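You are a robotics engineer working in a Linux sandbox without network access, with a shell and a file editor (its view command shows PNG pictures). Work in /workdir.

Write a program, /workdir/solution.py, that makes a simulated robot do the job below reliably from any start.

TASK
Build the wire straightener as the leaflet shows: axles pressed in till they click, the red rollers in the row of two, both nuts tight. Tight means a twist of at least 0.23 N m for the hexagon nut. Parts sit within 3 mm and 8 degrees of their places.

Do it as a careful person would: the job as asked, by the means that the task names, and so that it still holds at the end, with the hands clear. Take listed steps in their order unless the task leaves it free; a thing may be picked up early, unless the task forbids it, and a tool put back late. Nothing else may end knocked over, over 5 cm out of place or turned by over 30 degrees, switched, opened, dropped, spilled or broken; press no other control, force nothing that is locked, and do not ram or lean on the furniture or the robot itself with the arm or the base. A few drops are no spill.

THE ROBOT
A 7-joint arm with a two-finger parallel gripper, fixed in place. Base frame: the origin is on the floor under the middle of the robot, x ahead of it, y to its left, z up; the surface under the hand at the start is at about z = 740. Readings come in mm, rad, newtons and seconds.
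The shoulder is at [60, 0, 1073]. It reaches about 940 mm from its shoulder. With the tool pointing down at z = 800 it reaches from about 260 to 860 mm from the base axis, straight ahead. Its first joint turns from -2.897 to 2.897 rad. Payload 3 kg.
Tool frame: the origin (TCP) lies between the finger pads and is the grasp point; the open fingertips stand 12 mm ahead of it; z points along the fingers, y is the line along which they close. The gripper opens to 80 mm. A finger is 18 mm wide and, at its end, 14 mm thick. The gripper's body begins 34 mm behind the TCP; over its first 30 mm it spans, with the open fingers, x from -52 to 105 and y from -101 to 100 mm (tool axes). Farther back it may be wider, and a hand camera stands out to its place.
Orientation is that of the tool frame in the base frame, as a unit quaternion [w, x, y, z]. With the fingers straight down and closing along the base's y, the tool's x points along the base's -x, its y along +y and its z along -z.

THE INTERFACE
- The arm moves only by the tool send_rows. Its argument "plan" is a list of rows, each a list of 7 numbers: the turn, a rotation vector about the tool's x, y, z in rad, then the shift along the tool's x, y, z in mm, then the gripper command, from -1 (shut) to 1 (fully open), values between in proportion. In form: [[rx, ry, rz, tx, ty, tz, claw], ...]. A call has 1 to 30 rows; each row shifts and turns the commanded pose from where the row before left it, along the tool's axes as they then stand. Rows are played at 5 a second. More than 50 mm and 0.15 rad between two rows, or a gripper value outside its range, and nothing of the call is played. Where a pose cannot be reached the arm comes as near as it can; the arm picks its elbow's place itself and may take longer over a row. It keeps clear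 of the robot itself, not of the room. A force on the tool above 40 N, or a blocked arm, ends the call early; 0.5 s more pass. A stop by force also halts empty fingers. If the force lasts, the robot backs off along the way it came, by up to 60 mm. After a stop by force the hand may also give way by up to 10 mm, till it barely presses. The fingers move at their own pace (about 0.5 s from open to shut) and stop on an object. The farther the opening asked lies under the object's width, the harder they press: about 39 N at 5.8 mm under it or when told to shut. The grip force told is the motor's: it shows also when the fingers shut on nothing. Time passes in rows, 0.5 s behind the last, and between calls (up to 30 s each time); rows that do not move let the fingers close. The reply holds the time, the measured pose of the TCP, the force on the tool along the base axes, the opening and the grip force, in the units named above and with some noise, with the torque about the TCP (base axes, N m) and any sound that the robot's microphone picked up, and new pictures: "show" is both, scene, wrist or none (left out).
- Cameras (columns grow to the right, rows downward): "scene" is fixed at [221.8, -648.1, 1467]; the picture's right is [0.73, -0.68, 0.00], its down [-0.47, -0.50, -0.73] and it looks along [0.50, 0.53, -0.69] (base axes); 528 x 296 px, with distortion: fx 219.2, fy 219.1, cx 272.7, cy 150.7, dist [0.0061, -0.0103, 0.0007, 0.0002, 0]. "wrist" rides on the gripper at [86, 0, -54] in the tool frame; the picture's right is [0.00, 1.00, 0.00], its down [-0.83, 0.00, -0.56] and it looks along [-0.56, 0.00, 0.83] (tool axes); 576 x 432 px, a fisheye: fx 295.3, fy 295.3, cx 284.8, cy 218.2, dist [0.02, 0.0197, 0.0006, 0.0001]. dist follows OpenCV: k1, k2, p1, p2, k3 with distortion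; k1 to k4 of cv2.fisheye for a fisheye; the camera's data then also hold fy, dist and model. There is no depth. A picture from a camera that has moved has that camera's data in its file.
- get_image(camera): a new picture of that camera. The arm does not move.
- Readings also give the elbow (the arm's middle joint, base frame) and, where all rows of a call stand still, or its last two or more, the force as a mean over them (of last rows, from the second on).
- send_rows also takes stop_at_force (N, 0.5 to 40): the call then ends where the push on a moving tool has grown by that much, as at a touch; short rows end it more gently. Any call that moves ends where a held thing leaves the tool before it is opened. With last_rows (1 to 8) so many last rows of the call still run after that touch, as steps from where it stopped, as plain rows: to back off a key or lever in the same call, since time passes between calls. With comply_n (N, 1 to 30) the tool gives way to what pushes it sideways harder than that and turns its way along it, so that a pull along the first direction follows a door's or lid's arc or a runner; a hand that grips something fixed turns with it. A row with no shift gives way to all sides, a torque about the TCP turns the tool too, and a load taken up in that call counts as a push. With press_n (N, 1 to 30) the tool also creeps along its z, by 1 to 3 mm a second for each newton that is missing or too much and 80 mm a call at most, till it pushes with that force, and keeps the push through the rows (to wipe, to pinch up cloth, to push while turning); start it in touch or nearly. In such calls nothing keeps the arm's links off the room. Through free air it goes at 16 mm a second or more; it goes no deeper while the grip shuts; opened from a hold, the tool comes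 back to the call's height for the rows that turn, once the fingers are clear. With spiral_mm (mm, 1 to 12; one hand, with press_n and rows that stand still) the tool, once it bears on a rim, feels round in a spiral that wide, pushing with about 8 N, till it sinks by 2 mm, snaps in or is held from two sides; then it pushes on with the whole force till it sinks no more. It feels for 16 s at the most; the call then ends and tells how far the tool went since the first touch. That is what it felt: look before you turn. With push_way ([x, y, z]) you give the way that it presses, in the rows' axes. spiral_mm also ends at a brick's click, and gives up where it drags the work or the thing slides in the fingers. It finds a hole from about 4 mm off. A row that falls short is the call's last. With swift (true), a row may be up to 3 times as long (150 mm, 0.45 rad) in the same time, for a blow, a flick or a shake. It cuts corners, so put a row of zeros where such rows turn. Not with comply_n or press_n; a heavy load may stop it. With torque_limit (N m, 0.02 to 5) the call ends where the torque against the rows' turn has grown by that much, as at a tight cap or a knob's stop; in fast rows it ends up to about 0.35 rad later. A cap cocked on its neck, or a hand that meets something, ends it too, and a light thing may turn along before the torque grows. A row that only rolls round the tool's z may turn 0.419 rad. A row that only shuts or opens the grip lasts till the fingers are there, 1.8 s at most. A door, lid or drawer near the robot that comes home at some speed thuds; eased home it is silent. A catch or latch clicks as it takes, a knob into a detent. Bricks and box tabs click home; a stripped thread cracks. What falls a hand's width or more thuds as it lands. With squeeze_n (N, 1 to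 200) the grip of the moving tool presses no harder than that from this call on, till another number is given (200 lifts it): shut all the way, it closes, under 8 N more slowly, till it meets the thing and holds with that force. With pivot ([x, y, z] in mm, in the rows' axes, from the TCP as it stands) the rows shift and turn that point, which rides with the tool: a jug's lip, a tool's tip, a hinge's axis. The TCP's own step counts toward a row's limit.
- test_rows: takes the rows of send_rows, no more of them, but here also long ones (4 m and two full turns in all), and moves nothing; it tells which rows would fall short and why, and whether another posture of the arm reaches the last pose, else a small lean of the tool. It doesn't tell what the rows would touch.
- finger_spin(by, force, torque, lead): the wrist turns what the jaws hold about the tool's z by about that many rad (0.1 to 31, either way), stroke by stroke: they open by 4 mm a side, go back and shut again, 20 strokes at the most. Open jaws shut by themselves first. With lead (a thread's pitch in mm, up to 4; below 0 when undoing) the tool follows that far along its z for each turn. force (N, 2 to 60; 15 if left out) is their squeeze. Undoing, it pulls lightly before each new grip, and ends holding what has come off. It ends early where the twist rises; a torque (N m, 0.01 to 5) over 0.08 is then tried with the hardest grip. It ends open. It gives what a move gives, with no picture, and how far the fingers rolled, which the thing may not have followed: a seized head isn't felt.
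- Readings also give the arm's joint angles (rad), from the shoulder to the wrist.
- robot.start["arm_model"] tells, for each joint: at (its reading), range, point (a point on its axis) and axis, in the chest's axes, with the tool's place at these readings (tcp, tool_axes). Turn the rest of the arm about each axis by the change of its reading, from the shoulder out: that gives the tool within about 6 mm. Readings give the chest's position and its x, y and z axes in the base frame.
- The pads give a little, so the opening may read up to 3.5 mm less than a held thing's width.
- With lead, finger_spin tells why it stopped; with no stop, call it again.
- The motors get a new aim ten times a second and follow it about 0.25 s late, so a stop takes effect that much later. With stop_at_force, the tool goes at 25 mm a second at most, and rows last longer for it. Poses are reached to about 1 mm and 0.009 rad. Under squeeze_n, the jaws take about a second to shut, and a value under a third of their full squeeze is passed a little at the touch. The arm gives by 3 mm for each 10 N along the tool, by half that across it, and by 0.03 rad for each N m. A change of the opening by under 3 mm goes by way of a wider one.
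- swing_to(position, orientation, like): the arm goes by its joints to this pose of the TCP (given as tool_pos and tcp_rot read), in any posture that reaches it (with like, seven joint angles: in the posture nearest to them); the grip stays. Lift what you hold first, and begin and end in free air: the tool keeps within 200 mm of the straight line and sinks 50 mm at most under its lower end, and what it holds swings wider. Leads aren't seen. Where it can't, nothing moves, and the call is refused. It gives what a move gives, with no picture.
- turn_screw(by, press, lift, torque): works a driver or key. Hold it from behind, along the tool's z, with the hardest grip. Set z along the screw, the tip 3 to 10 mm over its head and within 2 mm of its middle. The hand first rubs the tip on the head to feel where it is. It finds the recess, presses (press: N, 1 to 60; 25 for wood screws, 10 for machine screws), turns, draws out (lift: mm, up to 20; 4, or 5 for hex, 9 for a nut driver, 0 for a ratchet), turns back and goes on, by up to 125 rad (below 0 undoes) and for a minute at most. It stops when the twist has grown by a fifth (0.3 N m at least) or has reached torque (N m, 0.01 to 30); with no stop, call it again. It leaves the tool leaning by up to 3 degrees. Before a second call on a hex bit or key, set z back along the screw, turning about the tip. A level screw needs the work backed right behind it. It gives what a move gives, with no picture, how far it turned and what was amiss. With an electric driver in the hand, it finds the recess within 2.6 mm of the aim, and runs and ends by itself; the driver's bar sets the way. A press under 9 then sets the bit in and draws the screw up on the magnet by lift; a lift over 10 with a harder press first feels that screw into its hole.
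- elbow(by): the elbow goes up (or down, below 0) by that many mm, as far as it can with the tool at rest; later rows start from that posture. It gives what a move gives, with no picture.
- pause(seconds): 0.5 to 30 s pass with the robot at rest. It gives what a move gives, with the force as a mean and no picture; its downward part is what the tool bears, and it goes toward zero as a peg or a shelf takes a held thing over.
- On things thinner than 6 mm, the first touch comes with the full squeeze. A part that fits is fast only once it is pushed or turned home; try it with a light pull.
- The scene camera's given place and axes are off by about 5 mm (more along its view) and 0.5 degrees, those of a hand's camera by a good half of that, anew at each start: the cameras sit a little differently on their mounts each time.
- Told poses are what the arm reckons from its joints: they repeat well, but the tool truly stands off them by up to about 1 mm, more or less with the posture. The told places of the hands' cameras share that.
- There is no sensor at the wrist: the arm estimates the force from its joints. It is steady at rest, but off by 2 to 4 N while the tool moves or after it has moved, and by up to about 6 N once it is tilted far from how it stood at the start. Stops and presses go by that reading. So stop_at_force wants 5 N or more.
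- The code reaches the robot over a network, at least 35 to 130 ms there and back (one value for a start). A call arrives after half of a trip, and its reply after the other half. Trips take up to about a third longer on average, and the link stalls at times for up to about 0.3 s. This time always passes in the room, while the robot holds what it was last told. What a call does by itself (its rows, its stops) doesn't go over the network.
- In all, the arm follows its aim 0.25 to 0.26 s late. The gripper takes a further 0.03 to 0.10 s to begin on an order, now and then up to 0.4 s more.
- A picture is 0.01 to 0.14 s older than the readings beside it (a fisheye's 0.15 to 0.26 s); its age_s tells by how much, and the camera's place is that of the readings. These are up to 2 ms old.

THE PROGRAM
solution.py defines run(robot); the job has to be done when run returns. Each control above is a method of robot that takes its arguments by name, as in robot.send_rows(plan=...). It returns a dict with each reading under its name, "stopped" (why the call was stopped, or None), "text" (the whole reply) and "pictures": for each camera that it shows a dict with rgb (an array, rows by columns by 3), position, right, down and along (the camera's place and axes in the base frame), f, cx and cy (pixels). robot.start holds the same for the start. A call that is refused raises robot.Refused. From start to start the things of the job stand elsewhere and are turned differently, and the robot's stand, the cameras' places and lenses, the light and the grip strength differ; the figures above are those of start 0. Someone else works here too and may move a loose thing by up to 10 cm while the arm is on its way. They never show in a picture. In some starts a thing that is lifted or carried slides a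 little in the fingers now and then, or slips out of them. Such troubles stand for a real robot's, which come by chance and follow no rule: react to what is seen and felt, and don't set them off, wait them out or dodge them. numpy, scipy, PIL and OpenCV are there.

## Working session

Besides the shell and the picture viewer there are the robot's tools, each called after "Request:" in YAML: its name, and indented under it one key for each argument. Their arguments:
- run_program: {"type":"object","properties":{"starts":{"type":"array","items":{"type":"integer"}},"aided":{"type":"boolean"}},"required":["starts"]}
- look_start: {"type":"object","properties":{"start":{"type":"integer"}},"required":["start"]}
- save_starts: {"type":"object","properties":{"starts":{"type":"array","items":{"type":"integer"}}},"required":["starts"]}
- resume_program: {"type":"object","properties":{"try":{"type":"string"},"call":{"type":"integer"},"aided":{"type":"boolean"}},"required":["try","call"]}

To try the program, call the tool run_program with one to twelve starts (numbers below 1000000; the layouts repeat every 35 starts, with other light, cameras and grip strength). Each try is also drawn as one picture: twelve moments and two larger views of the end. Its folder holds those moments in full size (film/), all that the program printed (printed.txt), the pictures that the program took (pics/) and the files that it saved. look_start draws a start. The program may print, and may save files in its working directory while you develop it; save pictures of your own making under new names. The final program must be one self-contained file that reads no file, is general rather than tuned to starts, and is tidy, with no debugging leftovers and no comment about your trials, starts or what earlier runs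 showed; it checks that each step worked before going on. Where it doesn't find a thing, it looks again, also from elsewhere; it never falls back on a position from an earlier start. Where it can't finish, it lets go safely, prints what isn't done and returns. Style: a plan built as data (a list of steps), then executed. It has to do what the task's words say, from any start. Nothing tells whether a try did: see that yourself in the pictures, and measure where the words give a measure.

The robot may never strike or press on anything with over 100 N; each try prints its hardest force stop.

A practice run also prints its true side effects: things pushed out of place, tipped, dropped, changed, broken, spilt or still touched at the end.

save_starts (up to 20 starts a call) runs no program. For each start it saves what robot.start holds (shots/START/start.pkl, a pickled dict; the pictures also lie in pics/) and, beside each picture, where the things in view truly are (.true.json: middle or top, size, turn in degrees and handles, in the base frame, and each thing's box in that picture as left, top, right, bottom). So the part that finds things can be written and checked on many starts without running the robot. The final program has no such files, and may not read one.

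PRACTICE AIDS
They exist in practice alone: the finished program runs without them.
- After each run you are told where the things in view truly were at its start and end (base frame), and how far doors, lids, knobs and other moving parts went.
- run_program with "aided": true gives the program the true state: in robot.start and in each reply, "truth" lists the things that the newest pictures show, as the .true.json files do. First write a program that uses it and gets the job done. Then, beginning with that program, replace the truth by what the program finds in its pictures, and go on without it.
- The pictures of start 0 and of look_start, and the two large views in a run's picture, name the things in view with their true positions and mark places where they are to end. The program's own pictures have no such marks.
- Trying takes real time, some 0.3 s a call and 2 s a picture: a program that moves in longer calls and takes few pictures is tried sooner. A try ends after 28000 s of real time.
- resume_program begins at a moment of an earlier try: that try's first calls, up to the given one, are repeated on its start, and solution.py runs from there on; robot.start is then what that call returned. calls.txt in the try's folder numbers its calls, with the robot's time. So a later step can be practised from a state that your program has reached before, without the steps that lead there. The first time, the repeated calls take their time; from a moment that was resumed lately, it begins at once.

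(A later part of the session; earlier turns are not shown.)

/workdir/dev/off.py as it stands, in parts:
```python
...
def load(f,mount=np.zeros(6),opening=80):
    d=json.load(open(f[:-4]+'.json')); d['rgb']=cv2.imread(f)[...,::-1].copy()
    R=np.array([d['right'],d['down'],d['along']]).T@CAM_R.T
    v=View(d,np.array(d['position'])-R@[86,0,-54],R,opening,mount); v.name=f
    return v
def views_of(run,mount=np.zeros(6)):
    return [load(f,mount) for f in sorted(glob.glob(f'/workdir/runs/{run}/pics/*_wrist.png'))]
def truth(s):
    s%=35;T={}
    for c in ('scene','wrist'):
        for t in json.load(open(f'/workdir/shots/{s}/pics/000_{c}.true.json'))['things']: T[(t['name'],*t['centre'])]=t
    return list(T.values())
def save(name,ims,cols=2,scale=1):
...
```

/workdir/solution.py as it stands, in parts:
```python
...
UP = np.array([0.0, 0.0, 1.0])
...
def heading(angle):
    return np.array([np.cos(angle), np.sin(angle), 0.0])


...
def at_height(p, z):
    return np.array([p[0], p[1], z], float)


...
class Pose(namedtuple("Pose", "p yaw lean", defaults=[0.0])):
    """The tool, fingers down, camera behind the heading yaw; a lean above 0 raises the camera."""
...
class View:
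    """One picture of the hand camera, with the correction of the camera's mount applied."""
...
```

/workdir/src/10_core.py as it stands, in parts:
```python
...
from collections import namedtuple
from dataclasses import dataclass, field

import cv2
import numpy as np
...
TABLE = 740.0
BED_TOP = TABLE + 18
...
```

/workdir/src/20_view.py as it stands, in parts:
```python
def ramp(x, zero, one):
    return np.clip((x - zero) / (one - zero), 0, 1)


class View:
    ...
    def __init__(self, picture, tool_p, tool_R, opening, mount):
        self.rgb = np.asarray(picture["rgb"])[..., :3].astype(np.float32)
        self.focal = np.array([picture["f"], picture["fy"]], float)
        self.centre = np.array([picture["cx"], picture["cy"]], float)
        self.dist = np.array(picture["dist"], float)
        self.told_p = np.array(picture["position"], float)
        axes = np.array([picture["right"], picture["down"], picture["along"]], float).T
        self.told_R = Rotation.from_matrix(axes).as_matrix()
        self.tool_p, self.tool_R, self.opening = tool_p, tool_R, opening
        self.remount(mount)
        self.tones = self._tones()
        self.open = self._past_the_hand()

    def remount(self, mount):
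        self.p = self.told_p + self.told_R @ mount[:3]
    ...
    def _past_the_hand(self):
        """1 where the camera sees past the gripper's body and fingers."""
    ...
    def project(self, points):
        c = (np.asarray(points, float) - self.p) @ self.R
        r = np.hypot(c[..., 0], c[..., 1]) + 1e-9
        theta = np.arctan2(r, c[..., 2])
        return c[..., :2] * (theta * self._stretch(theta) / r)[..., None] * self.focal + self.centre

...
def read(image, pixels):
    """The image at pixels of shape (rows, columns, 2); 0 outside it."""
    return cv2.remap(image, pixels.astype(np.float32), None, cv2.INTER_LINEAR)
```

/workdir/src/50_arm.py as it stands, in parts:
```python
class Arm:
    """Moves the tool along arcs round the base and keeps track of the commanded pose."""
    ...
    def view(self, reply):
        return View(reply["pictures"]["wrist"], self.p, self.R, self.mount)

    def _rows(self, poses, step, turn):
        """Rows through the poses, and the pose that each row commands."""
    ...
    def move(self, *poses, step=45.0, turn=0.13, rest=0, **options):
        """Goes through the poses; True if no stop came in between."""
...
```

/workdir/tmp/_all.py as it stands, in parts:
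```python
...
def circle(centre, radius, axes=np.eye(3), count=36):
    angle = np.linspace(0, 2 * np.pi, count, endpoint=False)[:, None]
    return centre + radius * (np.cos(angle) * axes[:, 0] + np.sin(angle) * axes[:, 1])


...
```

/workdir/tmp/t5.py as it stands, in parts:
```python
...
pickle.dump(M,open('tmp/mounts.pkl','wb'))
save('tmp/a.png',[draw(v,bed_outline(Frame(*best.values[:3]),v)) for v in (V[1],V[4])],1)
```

```bash
cd /workdir && cat > src/15_kinds.py <<'E'
@dataclass(frozen=True)
class Kind:
    """A sort of part. Its marks list rings (height over the foot, radii, material, share wanted)."""
    name: str
    radius: float
    bore: float
    height: float
    seat: float
    marks: tuple = ()
    foot: float = TABLE
    grip: float = 7.0


AXLE = Kind("axle", 6, 0, 100, BED_TOP - 12, foot=TABLE + 4, grip=9, marks=(
    (100, 0, 4, "steel", 0.9), (100, 9, 14, "steel", 0), (26, 10, 18, "rack", 0.7)))
LINER = Kind("bronze liner", 10, 6.3, 76, BED_TOP, marks=(
    (3, 6, 13, "bronze", 0.9), (3, 21, 27, "bronze", 0), (40, 0, 8, "bronze", 0.9),
    (70, 0, 8, "bronze", 0.7), (76, 15, 20, "bronze", 0)))
SPACER = Kind("spacer tube", 12, 5.5, 77, BED_TOP, marks=(
    (5, 0, 9, "black", 0.8), (5, 17, 22, "black", 0), (40, 0, 9, "black", 0.8),
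    (77, 0, 4, "black", 0.9), (77, 17, 22, "black", 0)))
RED = Kind("red roller", 26, 10.75, 72, BED_TOP + 3, marks=(
    (72, 14, 24, "red", 0.9), (72, 0, 8, "red", 0), (72, 30, 36, "red", 0), (30, 10, 22, "red", 0.8)))
SILVER = Kind("silver roller", 26, 10.75, 72, BED_TOP + 3, marks=(
    (72, 14, 24, "steel", 0.9), (72, 0, 8, "black", 0.8), (72, 30, 36, "steel", 0)))
PLATE = Kind("top plate", 8, 0, 28, BED_TOP + 77)
NUT = Kind("nut", 8.5, 5.1, 8, BED_TOP + 83, grip=-5, marks=(
    (8, 5.5, 8.5, "steel", 0.8), (8, 0, 3, "steel", 0.3), (8, 14, 18, "steel", 0)))
E
cat > src/35_find.py <<'E'
def material(tones, name):
    """How much each pixel looks like the material, from 0 to 1."""
    red, yellow, light = tones[..., 0], tones[..., 1], tones[..., 2]
    warm = red + yellow
    if name == "bench":
        return ramp(np.maximum(np.abs(red), np.abs(yellow) * 0.8), 0.1, 0.06) * ramp(light, -0.9, -0.6)
    if name == "steel":
        return ramp(warm, -0.12, -0.24) * ramp(warm, -0.65, -0.5) * ramp(light, -0.7, -0.45)
    if name == "rack":
        return ramp(warm, -0.12, -0.24) * ramp(warm, -0.7, -0.55) * ramp(light, 0.0, -0.25)
    if name == "black":
        return ramp(light, -0.55, -0.85) * ramp(warm, 0.5, 0.3)
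    if name == "blue":
        return ramp(warm, -0.5, -0.7)
    if name == "bronze":
        return ramp(yellow, 0.15, 0.35) * ramp(red, 0.75, 0.6)
    if name == "carton":
        return ramp(warm, 0.1, 0.18) * ramp(red, 0.5, 0.4)
    return ramp(red, 0.4, 0.6)


def ring(inner, outer, pitch):
    reach = int(outer / pitch) + 1
    r = np.hypot(*np.mgrid[-reach:reach + 1, -reach:reach + 1]) * pitch
    kernel = ramp(r, outer + pitch / 2, outer - pitch / 2) * ramp(r, inner - pitch, inner)
    return (kernel / kernel.sum()).astype(np.float32)


class Map:
    """Several views laid over each other as seen from above; they agree at a surface's true height."""

    def __init__(self, views, centre, reach, pitch=2.0):
        self.views, self.pitch = views, pitch
        self.size = 4 * int(np.ceil(reach / pitch / 2))
        self.corner = np.array(centre[:2], float) - pitch * (self.size - 1) / 2
        self._cache = {}

    def place(self, row, column):
        return self.corner + self.pitch * np.stack([column, row], -1)

    def layers(self, name, z):
        """Each view's material at height z, and its weight: nearer views count for more."""
        ticks = np.arange(self.size // 4) * 4 + 1.5
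        xy = self.place(*np.meshgrid(ticks, ticks, indexing="ij"))
        points = np.dstack([xy, np.full(xy.shape[:2], z)])
        for view in self.views:
            distance = np.linalg.norm(points - view.p, axis=-1)
            weight = ((view.p[2] - z) / distance) ** 2 * (300 / distance) ** 3
            coarse = np.dstack([view.project(points), weight]).astype(np.float32)
            fine = cv2.resize(coarse, (self.size, self.size))
            yield read(view.material(name), fine[..., :2]), read(view.open, fine[..., :2]) * fine[..., 2]

    def share(self, name, z):
        if (name, z) not in self._cache:
            total, weights = 0.0, 1e-4
            for layer, weight in self.layers(name, z):
                total, weights = total + layer * weight, weights + weight
            self._cache[name, z] = total / weights
        return self._cache[name, z]

    def likeness(self, kind, foot):
        """How well a standing part of the kind would explain the views, at every place."""
        score = 1.0
        for height, inner, outer, name, wanted in kind.marks:
            share = cv2.filter2D(self.share(name, foot + height), -1, ring(inner, outer, self.pitch))
            score = score * (ramp(share, 0.15, wanted) if wanted > 0.5 else ramp(share, 1.0, wanted + 0.3))
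        return score

    def peaks(self, score, apart, least):
        """The places of the score's peaks, with their scores, best first."""
        score = cv2.GaussianBlur(score, (0, 0), 2.0 / self.pitch)
        highest = ndimage.maximum_filter(score, int(apart / self.pitch) * 2 + 1)
        rows, columns = np.nonzero((score >= highest) & (score > least))
        found = []
        for k in np.argsort(-score[rows, columns]):
            xy = self.place(rows[k], columns[k])
            if all(np.linalg.norm(xy - other) > apart for other, _ in found):
                found.append((xy, float(score[rows[k], columns[k]])))
        return found
E
python3 - <<'E'
s=open('/workdir/src/20_view.py').read()
s=s.replace('''        self.open = self._past_the_hand()
''','''        self.open = self._past_the_hand()
        self.material = lru_cache(None)(partial(material, self.tones))
''')
open('/workdir/src/20_view.py','w').write(s)
s=open('/workdir/src/10_core.py').read()
s=s.replace('from dataclasses import dataclass, field\n','from dataclasses import dataclass, field\nfrom functools import lru_cache, partial\n')
open('/workdir/src/10_core.py','w').write(s)
E
cat > tmp/t7.py <<'E'
exec(open('/workdir/dev/off.py').read())
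M=pickle.load(open('tmp/mounts.pkl','rb'))
N={AXLE:'roller axle',LINER:'bronze liner',SPACER:'black spacer tube',RED:'red grooved roller',SILVER:'silver grooved roller',NUT:''}
C={AXLE:5,LINER:5,SPACER:2,RED:2,SILVER:3,NUT:2}
for s in M:
    V=views_of(f'012_start{s}',M[s][3:])[-15:]
    t0=time.time()
    m=Map(V,M[s][:2],800)
    for k in N:
        P=m.peaks(m.likeness(k,k.foot),20,0.1)
        T=np.array([t['centre'][:2] for t in truth(s) if t['name']==N[k]]+[[0,0]])
        print(s,f'{k.name:14}',' '.join(f"{sc:.2f}/{min(np.linalg.norm(T-p,axis=1).min(),99):.0f}"+(' |' if i==C[k]-1 else '') for i,(p,sc) in enumerate(P[:C[k]+3])))
    print(time.time()-t0)
E
python3 tmp/t7.py
```

```text
1 axle           0.94/99 0.88/99 0.84/85 0.84/42 0.82/1 | 0.81/1 0.67/99 0.65/99
1 bronze liner   1.00/1 1.00/1 1.00/0 0.99/1 0.86/3 | 0.52/99 0.39/99 0.38/99
1 spacer tube    1.00/1 1.00/1 | 0.56/99 0.45/99 0.31/99
1 red roller     0.97/1 0.97/2 |
1 silver roller  0.99/1 0.73/1 0.69/1 | 0.32/99 0.30/99 0.29/99
1 nut            0.84/99 0.75/99 | 0.73/99 0.68/99 0.65/99
3.6829545497894287
2 axle           0.91/83 0.91/42 0.89/2 0.89/1 0.88/99 | 0.67/99 0.66/99 0.66/99
2 bronze liner   1.00/0 1.00/1 0.99/2 0.99/2 0.87/1 | 0.40/99 0.37/99 0.34/99
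2 spacer tube    0.99/1 0.76/2 | 0.47/99 0.46/99 0.42/99
2 red roller     0.93/1 0.91/3 | 0.35/99 0.27/99 0.18/99
2 silver roller  0.98/1 0.98/1 0.97/2 | 0.47/99 0.39/99 0.37/99
2 nut            0.78/99 0.77/99 | 0.63/99 0.60/99 0.60/99
3.592400550842285
3 axle           0.92/99 0.89/4 0.86/99 0.83/99 0.82/44 | 0.82/86 0.78/99 0.76/2
3 bronze liner   1.00/1 0.99/1 0.98/1 0.96/1 0.93/3 | 0.47/99 0.46/99 0.43/99
3 spacer tube    0.97/2 0.87/1 | 0.78/99 0.47/99 0.43/99
3 red roller     0.95/2 0.93/1 |
3 silver roller  0.98/2 0.98/2 0.80/2 | 0.37/99 0.31/99 0.30/99
3 nut            0.83/99 0.76/99 | 0.68/99 0.62/99 0.61/99
3.6851048469543457
4 axle           0.89/99 0.88/2 0.88/99 0.88/83 0.87/41 | 0.86/99 0.81/1 0.79/99
4 bronze liner   0.99/3 0.99/1 0.99/2 0.98/1 0.97/2 | 0.47/99 0.38/99 0.34/99
4 spacer tube    0.99/1 0.99/2 | 0.57/99 0.55/99 0.52/99
4 red roller     0.96/2 0.93/1 | 0.36/99
4 silver roller  0.98/1 0.96/2 0.78/5 | 0.37/99 0.36/99 0.33/99
4 nut            0.74/99 0.68/99 | 0.68/99 0.65/99 0.65/99
3.780430316925049
5 axle           0.83/84 0.81/2 0.81/42 0.80/99 0.75/2 | 0.63/99 0.62/99 0.60/99
5 bronze liner   1.00/2 1.00/2 0.99/2 0.99/1 0.93/2 | 0.47/99 0.38/99 0.29/99
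5 spacer tube    1.00/1 0.99/2 | 0.51/99 0.46/99 0.29/99
5 red roller     0.94/1 0.88/1 |
5 silver roller  0.97/1 0.97/2 0.87/1 | 0.31/99 0.30/99 0.29/99
5 nut            0.79/99 0.64/99 | 0.63/99 0.63/99 0.61/99
3.884794235229492
6 axle           0.91/99 0.89/1 0.87/99 0.85/2 0.81/42 | 0.81/99 0.79/85 0.76/99
6 bronze liner   1.00/2 1.00/2 1.00/2 0.93/3 0.92/4 | 0.57/99 0.51/99 0.37/99
6 spacer tube    1.00/2 0.99/1 | 0.63/99 0.42/99 0.34/99
6 red roller     0.98/3 0.98/4 |
6 silver roller  0.99/2 0.98/2 0.98/4 | 0.33/99 0.33/99 0.32/99
6 nut            0.74/99 0.72/99 | 0.70/99 0.66/99 0.65/99
3.930673837661743
```

```bash
cd /workdir && cat > tmp/t8.py <<'E'
exec(open('/workdir/dev/off.py').read())
M=pickle.load(open('tmp/mounts.pkl','rb'))
C={AXLE:(255,255,0),SPACER:(255,0,255),NUT:(0,255,255),LINER:(255,128,0)}
ims=[]
for s in (1,3,4,6):
    V=views_of(f'012_start{s}',M[s][3:])[-15:]
    m=Map(V,M[s][:2],800)
    im=np.dstack([m.share('carton',785),m.share('bench',TABLE),m.share('steel',TABLE)])*200
    im=np.ascontiguousarray(im.astype(np.uint8))
    for k in C:
        for p,sc in m.peaks(m.likeness(k,k.foot),20,0.5):
            q=tuple(((p-m.corner)/2).astype(int).tolist());cv2.circle(im,q,6,C[k]);cv2.putText(im,f'{sc*100:.0f}',(q[0]+6,q[1]),0,.35,C[k])
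    ims.append(im)
save('tmp/a.png',ims,2)
E
python3 tmp/t8.py
```

```text
(no output)
```

View /workdir/tmp/a.png

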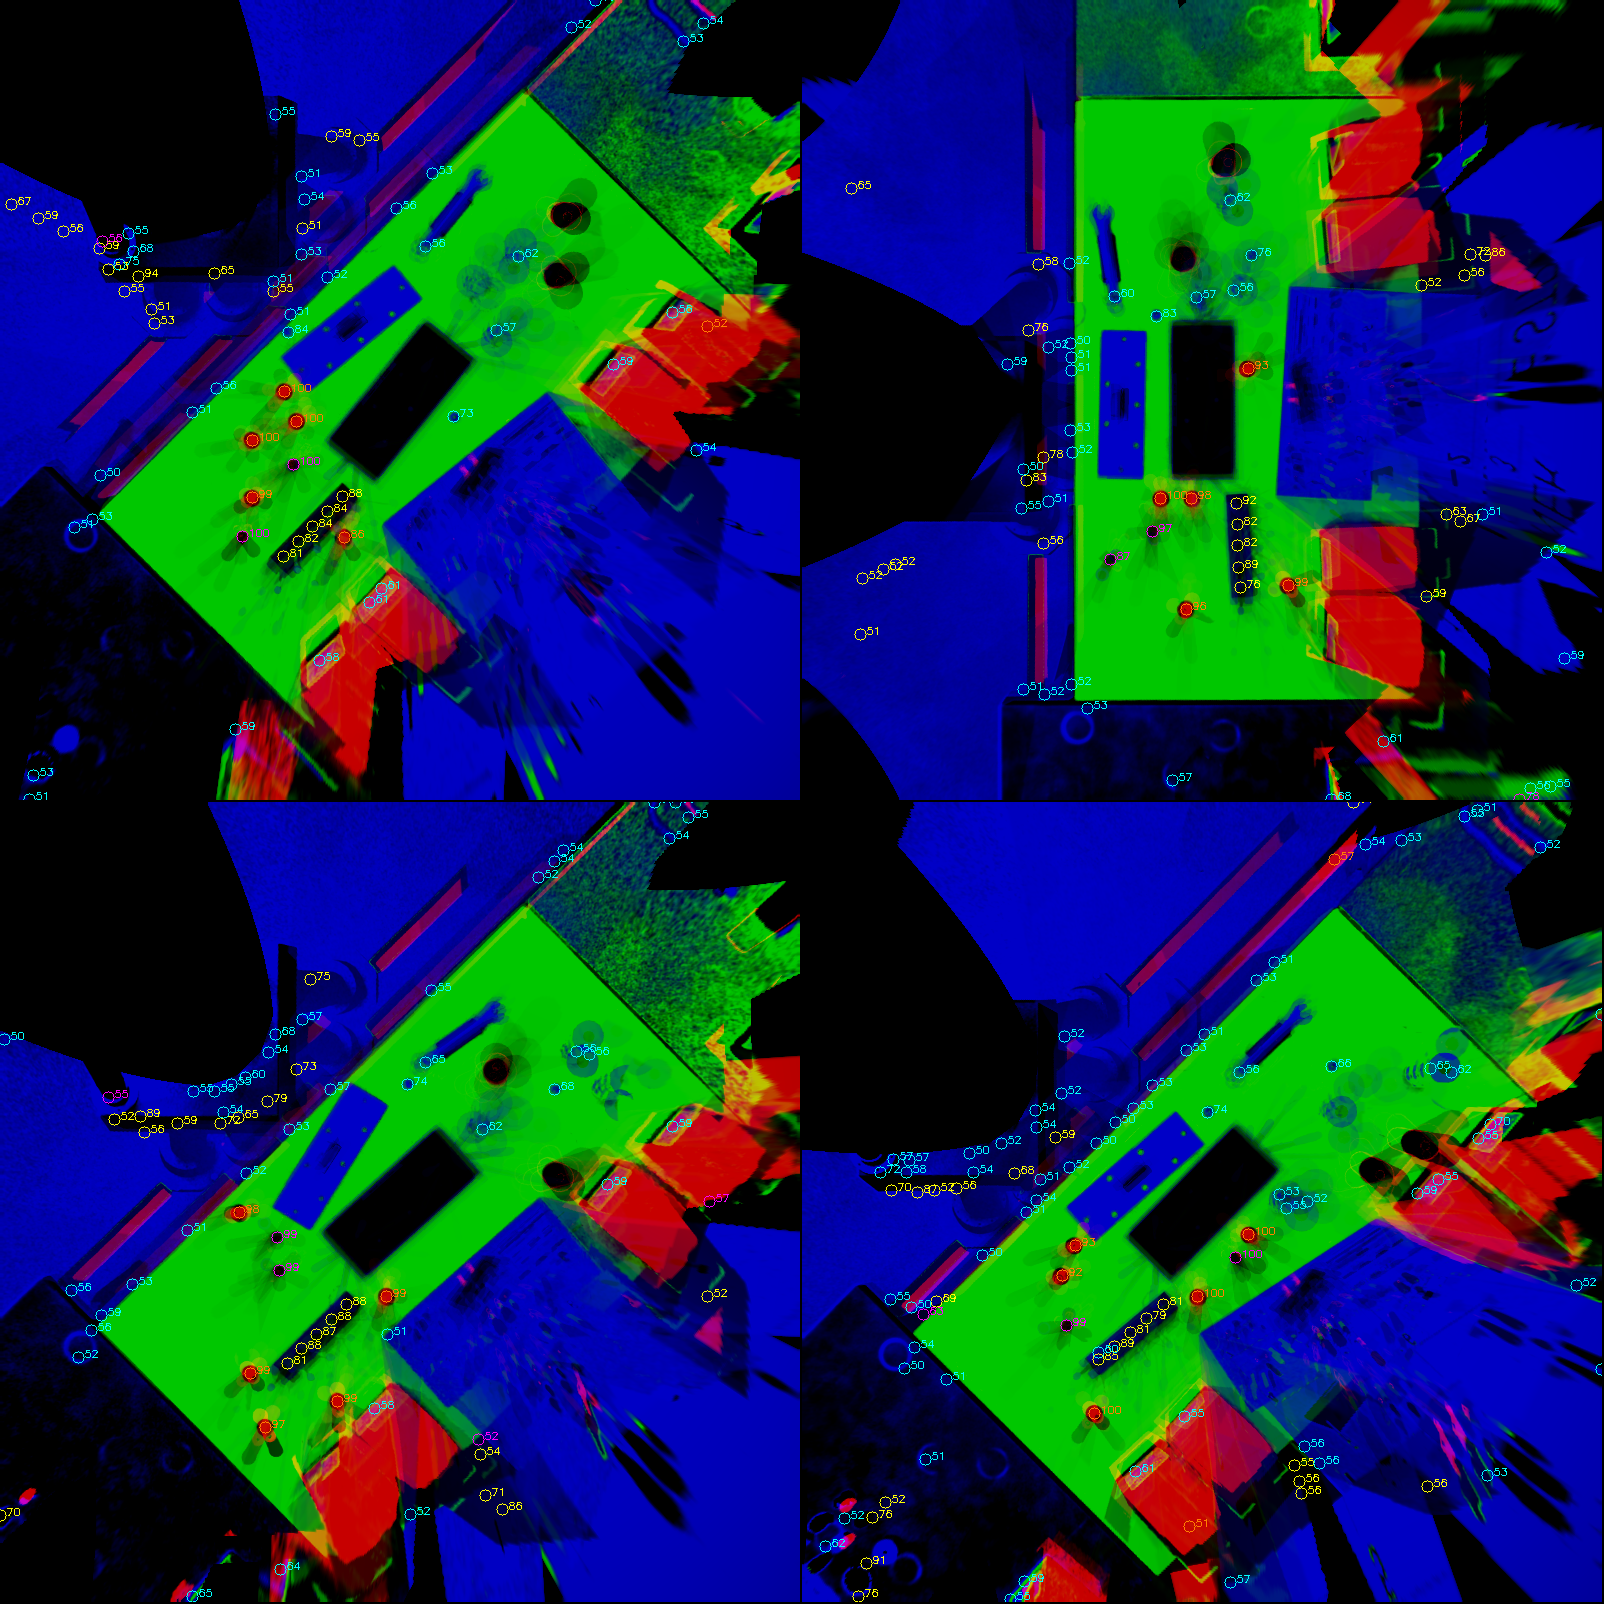

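```bash
cd /workdir && python3 - <<'E'
s=open('src/50_arm.py').read()
s=s.replace('return View(reply["pictures"]["wrist"], self.p, self.R, self.mount)','return View(reply["pictures"]["wrist"], self.p, self.R, self.opening, self.mount)')
open('src/50_arm.py','w').write(s)
E
cat > dev/e9.py <<'E'

def run(robot):
    arm = Arm(robot)
    arm.move(Pose(np.array([550., 0, 960]), 0.0))
    def test(*poses):
        rows, _ = arm._rows(poses, 120, 0.4)
        return robot.test_rows(plan=rows)
    def ok(p, yaw, lean):
        r = test(Pose(at_height(p, 930), yaw, lean), Pose(np.array(p, float), yaw, lean))
        return not r['would fall short']
    print(test(Pose(np.array([950., 0, 800]), 0.0)))
    print(test(Pose(np.array([550., 0, 800]), 0.0)))
    def bisect(f, good, bad, n=6):
        for _ in range(n):
            m = (good + bad) / 2
            if f(m): good = m
            else: bad = m
        return round(good, 2)
    for az in (0, 1.4):
        for tw, lean in ((0, 0), (1.5, 0), (0, -.25), (0, -.5), (3.1, .25), (3.1, .5), (0, .4), (0, .8), (3.1, .8), (0, -.8)):
            P = lambda r, z: heading(az) * r + UP * z
            print(az, tw, lean, 'far', bisect(lambda r: ok(P(r, 805), az + tw, lean), 600, 1100), 'near', bisect(lambda r: ok(P(r, 755), az + tw, lean), 600, 200))
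    for r in (380, 560, 750):
        print(r, bisect(lambda t: ok([r, 0, 800], t, 0), -1, -3.2), bisect(lambda t: ok([r, 0, 800], t, 0), 2.5, 5))
E
cat src/*.py dev/e9.py > solution.py; df -h /workdir | tail -1
```

```text
/dev/vda        252G  1.7G   80G   3% /
```

Request:
run_program:
  starts: [0]
  aided: true

```text
start 0: the program crashed; ended at 3 s after 4 calls; force stops 0; side effects: none; picture: runs/013_start0/film.png
truly, at the start (base frame, mm): straightener bed middle [519.0, -10.0, 800.0], turned -90.0 degrees; bronze liner middle [708.0, 260.0, 778.0], turned -117.0 degrees; silver grooved roller middle [608.0, -219.0, 776.0], turned 15.0 degrees; bronze liner middle [712.0, 430.0, 778.0], turned -47.0 degrees; silver grooved roller middle [475.0, -245.0, 776.0], turned 80.0 degrees; bronze liner middle [327.0, 169.0, 778.0], turned -40.0 degrees; silver grooved roller middle [650.0, -353.0, 776.0], turned 28.0 degrees; bronze liner middle [379.0, 297.0, 778.0], turned 179.0 degrees; red grooved roller middle [444.0, -507.0, 776.0], turned 56.0 degrees; bronze liner middle [621.0, 136.0, 778.0], turned 179.0 degrees; red grooved roller middle [546.0, -426.0, 776.0], turned 113.0 degrees; black spacer tube middle [317.0, 370.0, 778.0], turned 111.0 degrees; black spacer tube middle [504.0, 232.0, 778.0], turned -83.0 degrees; top plate middle [381.0, -15.0, 754.0], turned -90.0 degrees; roller axle middle [597.0, 373.0, 794.0], turned -92.0 degrees; roller axle middle [596.0, 331.0, 794.0], turned -92.0 degrees
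truly, at the end (base frame, mm): straightener bed middle [519.0, -10.0, 800.0], turned -90.0 degrees; bronze liner middle [708.0, 260.0, 778.0], turned -117.0 degrees; silver grooved roller middle [608.0, -219.0, 776.0], turned 15.0 degrees; bronze liner middle [712.0, 430.0, 778.0], turned -47.0 degrees; silver grooved roller middle [475.0, -245.0, 776.0], turned 80.0 degrees; bronze liner middle [327.0, 169.0, 778.0], turned -40.0 degrees; silver grooved roller middle [650.0, -353.0, 776.0], turned 28.0 degrees; bronze liner middle [379.0, 297.0, 778.0], turned 179.0 degrees; red grooved roller middle [444.0, -507.0, 776.0], turned 56.0 degrees; bronze liner middle [621.0, 136.0, 778.0], turned 179.0 degrees; red grooved roller middle [546.0, -426.0, 776.0], turned 113.0 degrees; black spacer tube middle [317.0, 370.0, 778.0], turned 111.0 degrees; black spacer tube middle [504.0, 232.0, 778.0], turned -83.0 degrees; top plate middle [381.0, -15.0, 754.0], turned -90.0 degrees; roller axle middle [597.0, 373.0, 794.0], turned -92.0 degrees; roller axle middle [596.0, 331.0, 794.0], turned -92.0 degrees
}, {'name': 'silver grooved roller', 'centre': [650.0, -353.0, 776.0], 'size': [52.0, 51.0, 72.0], 'yaw': 28.0, 'tilt': 0, 'foot_top_z': [740.0, 812.0]}, {'name': 'bronze liner', 'centre': [379.0, 297.0, 778.0], 'size': [32.0, 32.0, 76.0], 'yaw': 179.0, 'tilt': 0, 'foot_top_z': [740.0, 816.0]}, {'name': 'red grooved roller', 'centre': [444.0, -507.0, 776.0], 'size': [52.0, 51.0, 72.0], 'yaw': 56.0, 'tilt': 0, 'foot_top_z': [740.0, 812.0]}, {'name': 'bronze liner', 'centre': [621.0, 136.0, 778.0], 'size': [32.0, 32.0, 76.0], 'yaw': 179.0, 'tilt': 0, 'foot_top_z': [740.0, 816.0]}, {'name': 'red grooved roller', 'centre': [546.0, -426.0, 776.0], 'size': [52.0, 51.0, 72.0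], 'yaw': 113.0, 'tilt': 0, 'foot_top_z': [740.0, 812.0]}, {'name': 'black spacer tube', 'centre': [317.0, 370.0, 778.0], 'size': [24.0, 24.0, 77.0], 'yaw': 111.0, 'tilt': 0, 'foot_top_z': [740.0, 817.0]}, {'name': 'black spacer tube', 'centre': [504.0, 232.0, 778.0], 'size': [24.0, 24.0, 77.0], 'yaw': -83.0, 'tilt': 0, 'foot_top_z': [740.0, 817.0]}, {'name': 'top plate', 'centre': [381.0, -15.0, 754.0], 'size': [288.0, 86.0, 28.0], 'yaw': -90.0, 'tilt': 0, 'foot_top_z': [740.0, 768.0]}, {'name': 'roller axle', 'centre': [597.0, 373.0, 794.0], 'size': [12.0, 12.0, 100.0], 'yaw': -92.0, 'tilt': 0, 'foot_top_z': [744.0, 844.0]}, {'name': 'roller axle', 'centre': [596.0, 331.0, 794.0], 'size': [12.0, 12.0, 100.0], 'yaw': -92.0, 'tilt': 0, 'foot_top_z': [744.0, 844.0]}], 'pictures': {}}
Traceback (most recent call last):
  File "solution.py", line 435, in run
    print(az, tw, lean, 'far', bisect(lambda r: ok(P(r, 805), az + tw, lean), 600, 1100), 'near', bisect(lambda r: ok(P(r, 755), az + tw, lean), 600, 200))
                               ~~~~~~^^^^^^^^^^^^^^^^^^^^^^^^^^^^^^^^^^^^^^^^^^^^^^^^^^^
  File "solution.py", line 429, in bisect
    if f(m): good = m
       ~^^^
  File "solution.py", line 435, in <lambda>
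    print(az, tw, lean, 'far', bisect(lambda r: ok(P(r, 805), az + tw, lean), 600, 1100), 'near', bisect(lambda r: ok(P(r, 755), az + tw, lean), 600, 200))
                                                ~~^^^^^^^^^^^^^^^^^^^^^^^^^^
  File "solution.py", line 423, in ok
    return not r['would fall short']
               ~^^^^^^^^^^^^^^^^^^^^
KeyError: 'would fall short'
```

```bash
cd /workdir && cut -c1-600 runs/013_start0/printed.txt | head -3; sed -i "s/return not r\['would fall short'\]/return 'would fall short' not in r/; /print(test(/d" dev/e9.py; cat src/*.py dev/e9.py > solution.py
```

```text
{'stopped': None, 'text': 'would fall short: row 4 (row 4: the arm is stretched; short by 90.0 mm and 0.0 rad; no clear posture reaches the last pose from here)', 'would fall short': 'row 4 (row 4: the arm is stretched; short by 90.0 mm and 0.0 rad; no clear posture reaches the last pose from here)', 'truth': [{'name': 'straightener bed', 'centre': [519.0, -10.0, 800.0], 'size': [296.0, 120.0, 120.0], 'yaw': -90.0, 'tilt': 0, 'foot_top_z': [740.0, 860.0]}, {'name': 'bronze liner', 'centre': [708.0, 260.0, 778.0], 'size': [32.0, 32.0, 76.0], 'yaw': -117.0, 'tilt': 0, 'foot_top_z': [740.0, 816.0
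{'stopped': None, 'text': 'every row is in reach', 'every row is in reach': '', 'truth': [{'name': 'straightener bed', 'centre': [519.0, -10.0, 800.0], 'size': [296.0, 120.0, 120.0], 'yaw': -90.0, 'tilt': 0, 'foot_top_z': [740.0, 860.0]}, {'name': 'bronze liner', 'centre': [708.0, 260.0, 778.0], 'size': [32.0, 32.0, 76.0], 'yaw': -117.0, 'tilt': 0, 'foot_top_z': [740.0, 816.0]}, {'name': 'silver grooved roller', 'centre': [608.0, -219.0, 776.0], 'size': [52.0, 51.0, 72.0], 'yaw': 15.0, 'tilt': 0, 'foot_top_z': [740.0, 812.0]}, {'name': 'bronze liner', 'centre': [712.0, 430.0, 778.0], 'size': [
Traceback (most recent call last):
```

Request:
run_program:
  starts: [0]
  aided: true

```text
start 0: the program ran to its end; ended at 19 s after 277 calls; force stops 0; side effects: none; picture: runs/014_start0/film.png
truly, at the start (base frame, mm): straightener bed middle [519.0, -10.0, 800.0], turned -90.0 degrees; bronze liner middle [708.0, 260.0, 778.0], turned -117.0 degrees; silver grooved roller middle [608.0, -219.0, 776.0], turned 15.0 degrees; bronze liner middle [712.0, 430.0, 778.0], turned -47.0 degrees; silver grooved roller middle [475.0, -245.0, 776.0], turned 80.0 degrees; bronze liner middle [327.0, 169.0, 778.0], turned -40.0 degrees; silver grooved roller middle [650.0, -353.0, 776.0], turned 28.0 degrees; bronze liner middle [379.0, 297.0, 778.0], turned 179.0 degrees; red grooved roller middle [444.0, -507.0, 776.0], turned 56.0 degrees; bronze liner middle [621.0, 136.0, 778.0], turned 179.0 degrees; red grooved roller middle [546.0, -426.0, 776.0], turned 113.0 degrees; black spacer tube middle [317.0, 370.0, 778.0], turned 111.0 degrees; black spacer tube middle [504.0, 232.0, 778.0], turned -83.0 degrees; top plate middle [381.0, -15.0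, 754.0], turned -90.0 degrees; roller axle middle [597.0, 373.0, 794.0], turned -92.0 degrees; roller axle middle [596.0, 331.0, 794.0], turned -92.0 degrees
truly, at the end (base frame, mm): straightener bed middle [519.0, -10.0, 800.0], turned -90.0 degrees; bronze liner middle [708.0, 260.0, 778.0], turned -117.0 degrees; silver grooved roller middle [608.0, -219.0, 776.0], turned 15.0 degrees; bronze liner middle [712.0, 430.0, 778.0], turned -47.0 degrees; silver grooved roller middle [475.0, -245.0, 776.0], turned 80.0 degrees; bronze liner middle [327.0, 169.0, 778.0], turned -40.0 degrees; silver grooved roller middle [650.0, -353.0, 776.0], turned 28.0 degrees; bronze liner middle [379.0, 297.0, 778.0], turned 179.0 degrees; red grooved roller middle [444.0, -507.0, 776.0], turned 56.0 degrees; bronze liner middle [621.0, 136.0, 778.0], turned 179.0 degrees; red grooved roller middle [546.0, -426.0, 776.0], turned 113.0 degrees; black spacer tube middle [317.0, 370.0, 778.0], turned 111.0 degrees; black spacer tube middle [504.0, 232.0, 778.0], turned -83.0 degrees; top plate middle [381.0, -15.0, 754.0], turned -90.0 degrees; roller axle middle [597.0, 373.0, 794.0], turned -92.0 degrees; roller axle middle [596.0, 331.0, 794.0], turned -92.0 degrees
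0 0 0 far 865.62 near 356.25
0 1.5 0 far 865.62 near 356.25
0 0 -0.25 far 912.5 near 368.75
0 0 -0.5 far 943.75 near 393.75
0 3.1 0.25 far 912.5 near 387.5
0 3.1 0.5 far 943.75 near 400.0
0 0 0.4 far 771.88 near 250.0
0 0 0.8 far 685.94 near 206.25
0 3.1 0.8 far 959.38 near 512.5
0 0 -0.8 far 959.38 near 512.5
1.4 0 0 far 810.94 near 300.0
1.4 1.5 0 far 810.94 near 300.0
1.4 0 -0.25 far 857.81 near 325.0
1.4 0 -0.5 far 889.06 near 393.75
1.4 3.1 0.25 far 857.81 near 325.0
1.4 3.1 0.5 far 889.06 near 343.75
1.4 0 0.4 far 725.0 near 225.0
1.4 0 0.8 far 639.06 near 231.25
1.4 3.1 0.8 far 912.5 near 325.0
1.4 0 -0.8 far 912.5 near 481.25
380 -2.99 4.1
560 -2.93 4.49
750 -2.65 4.22
```

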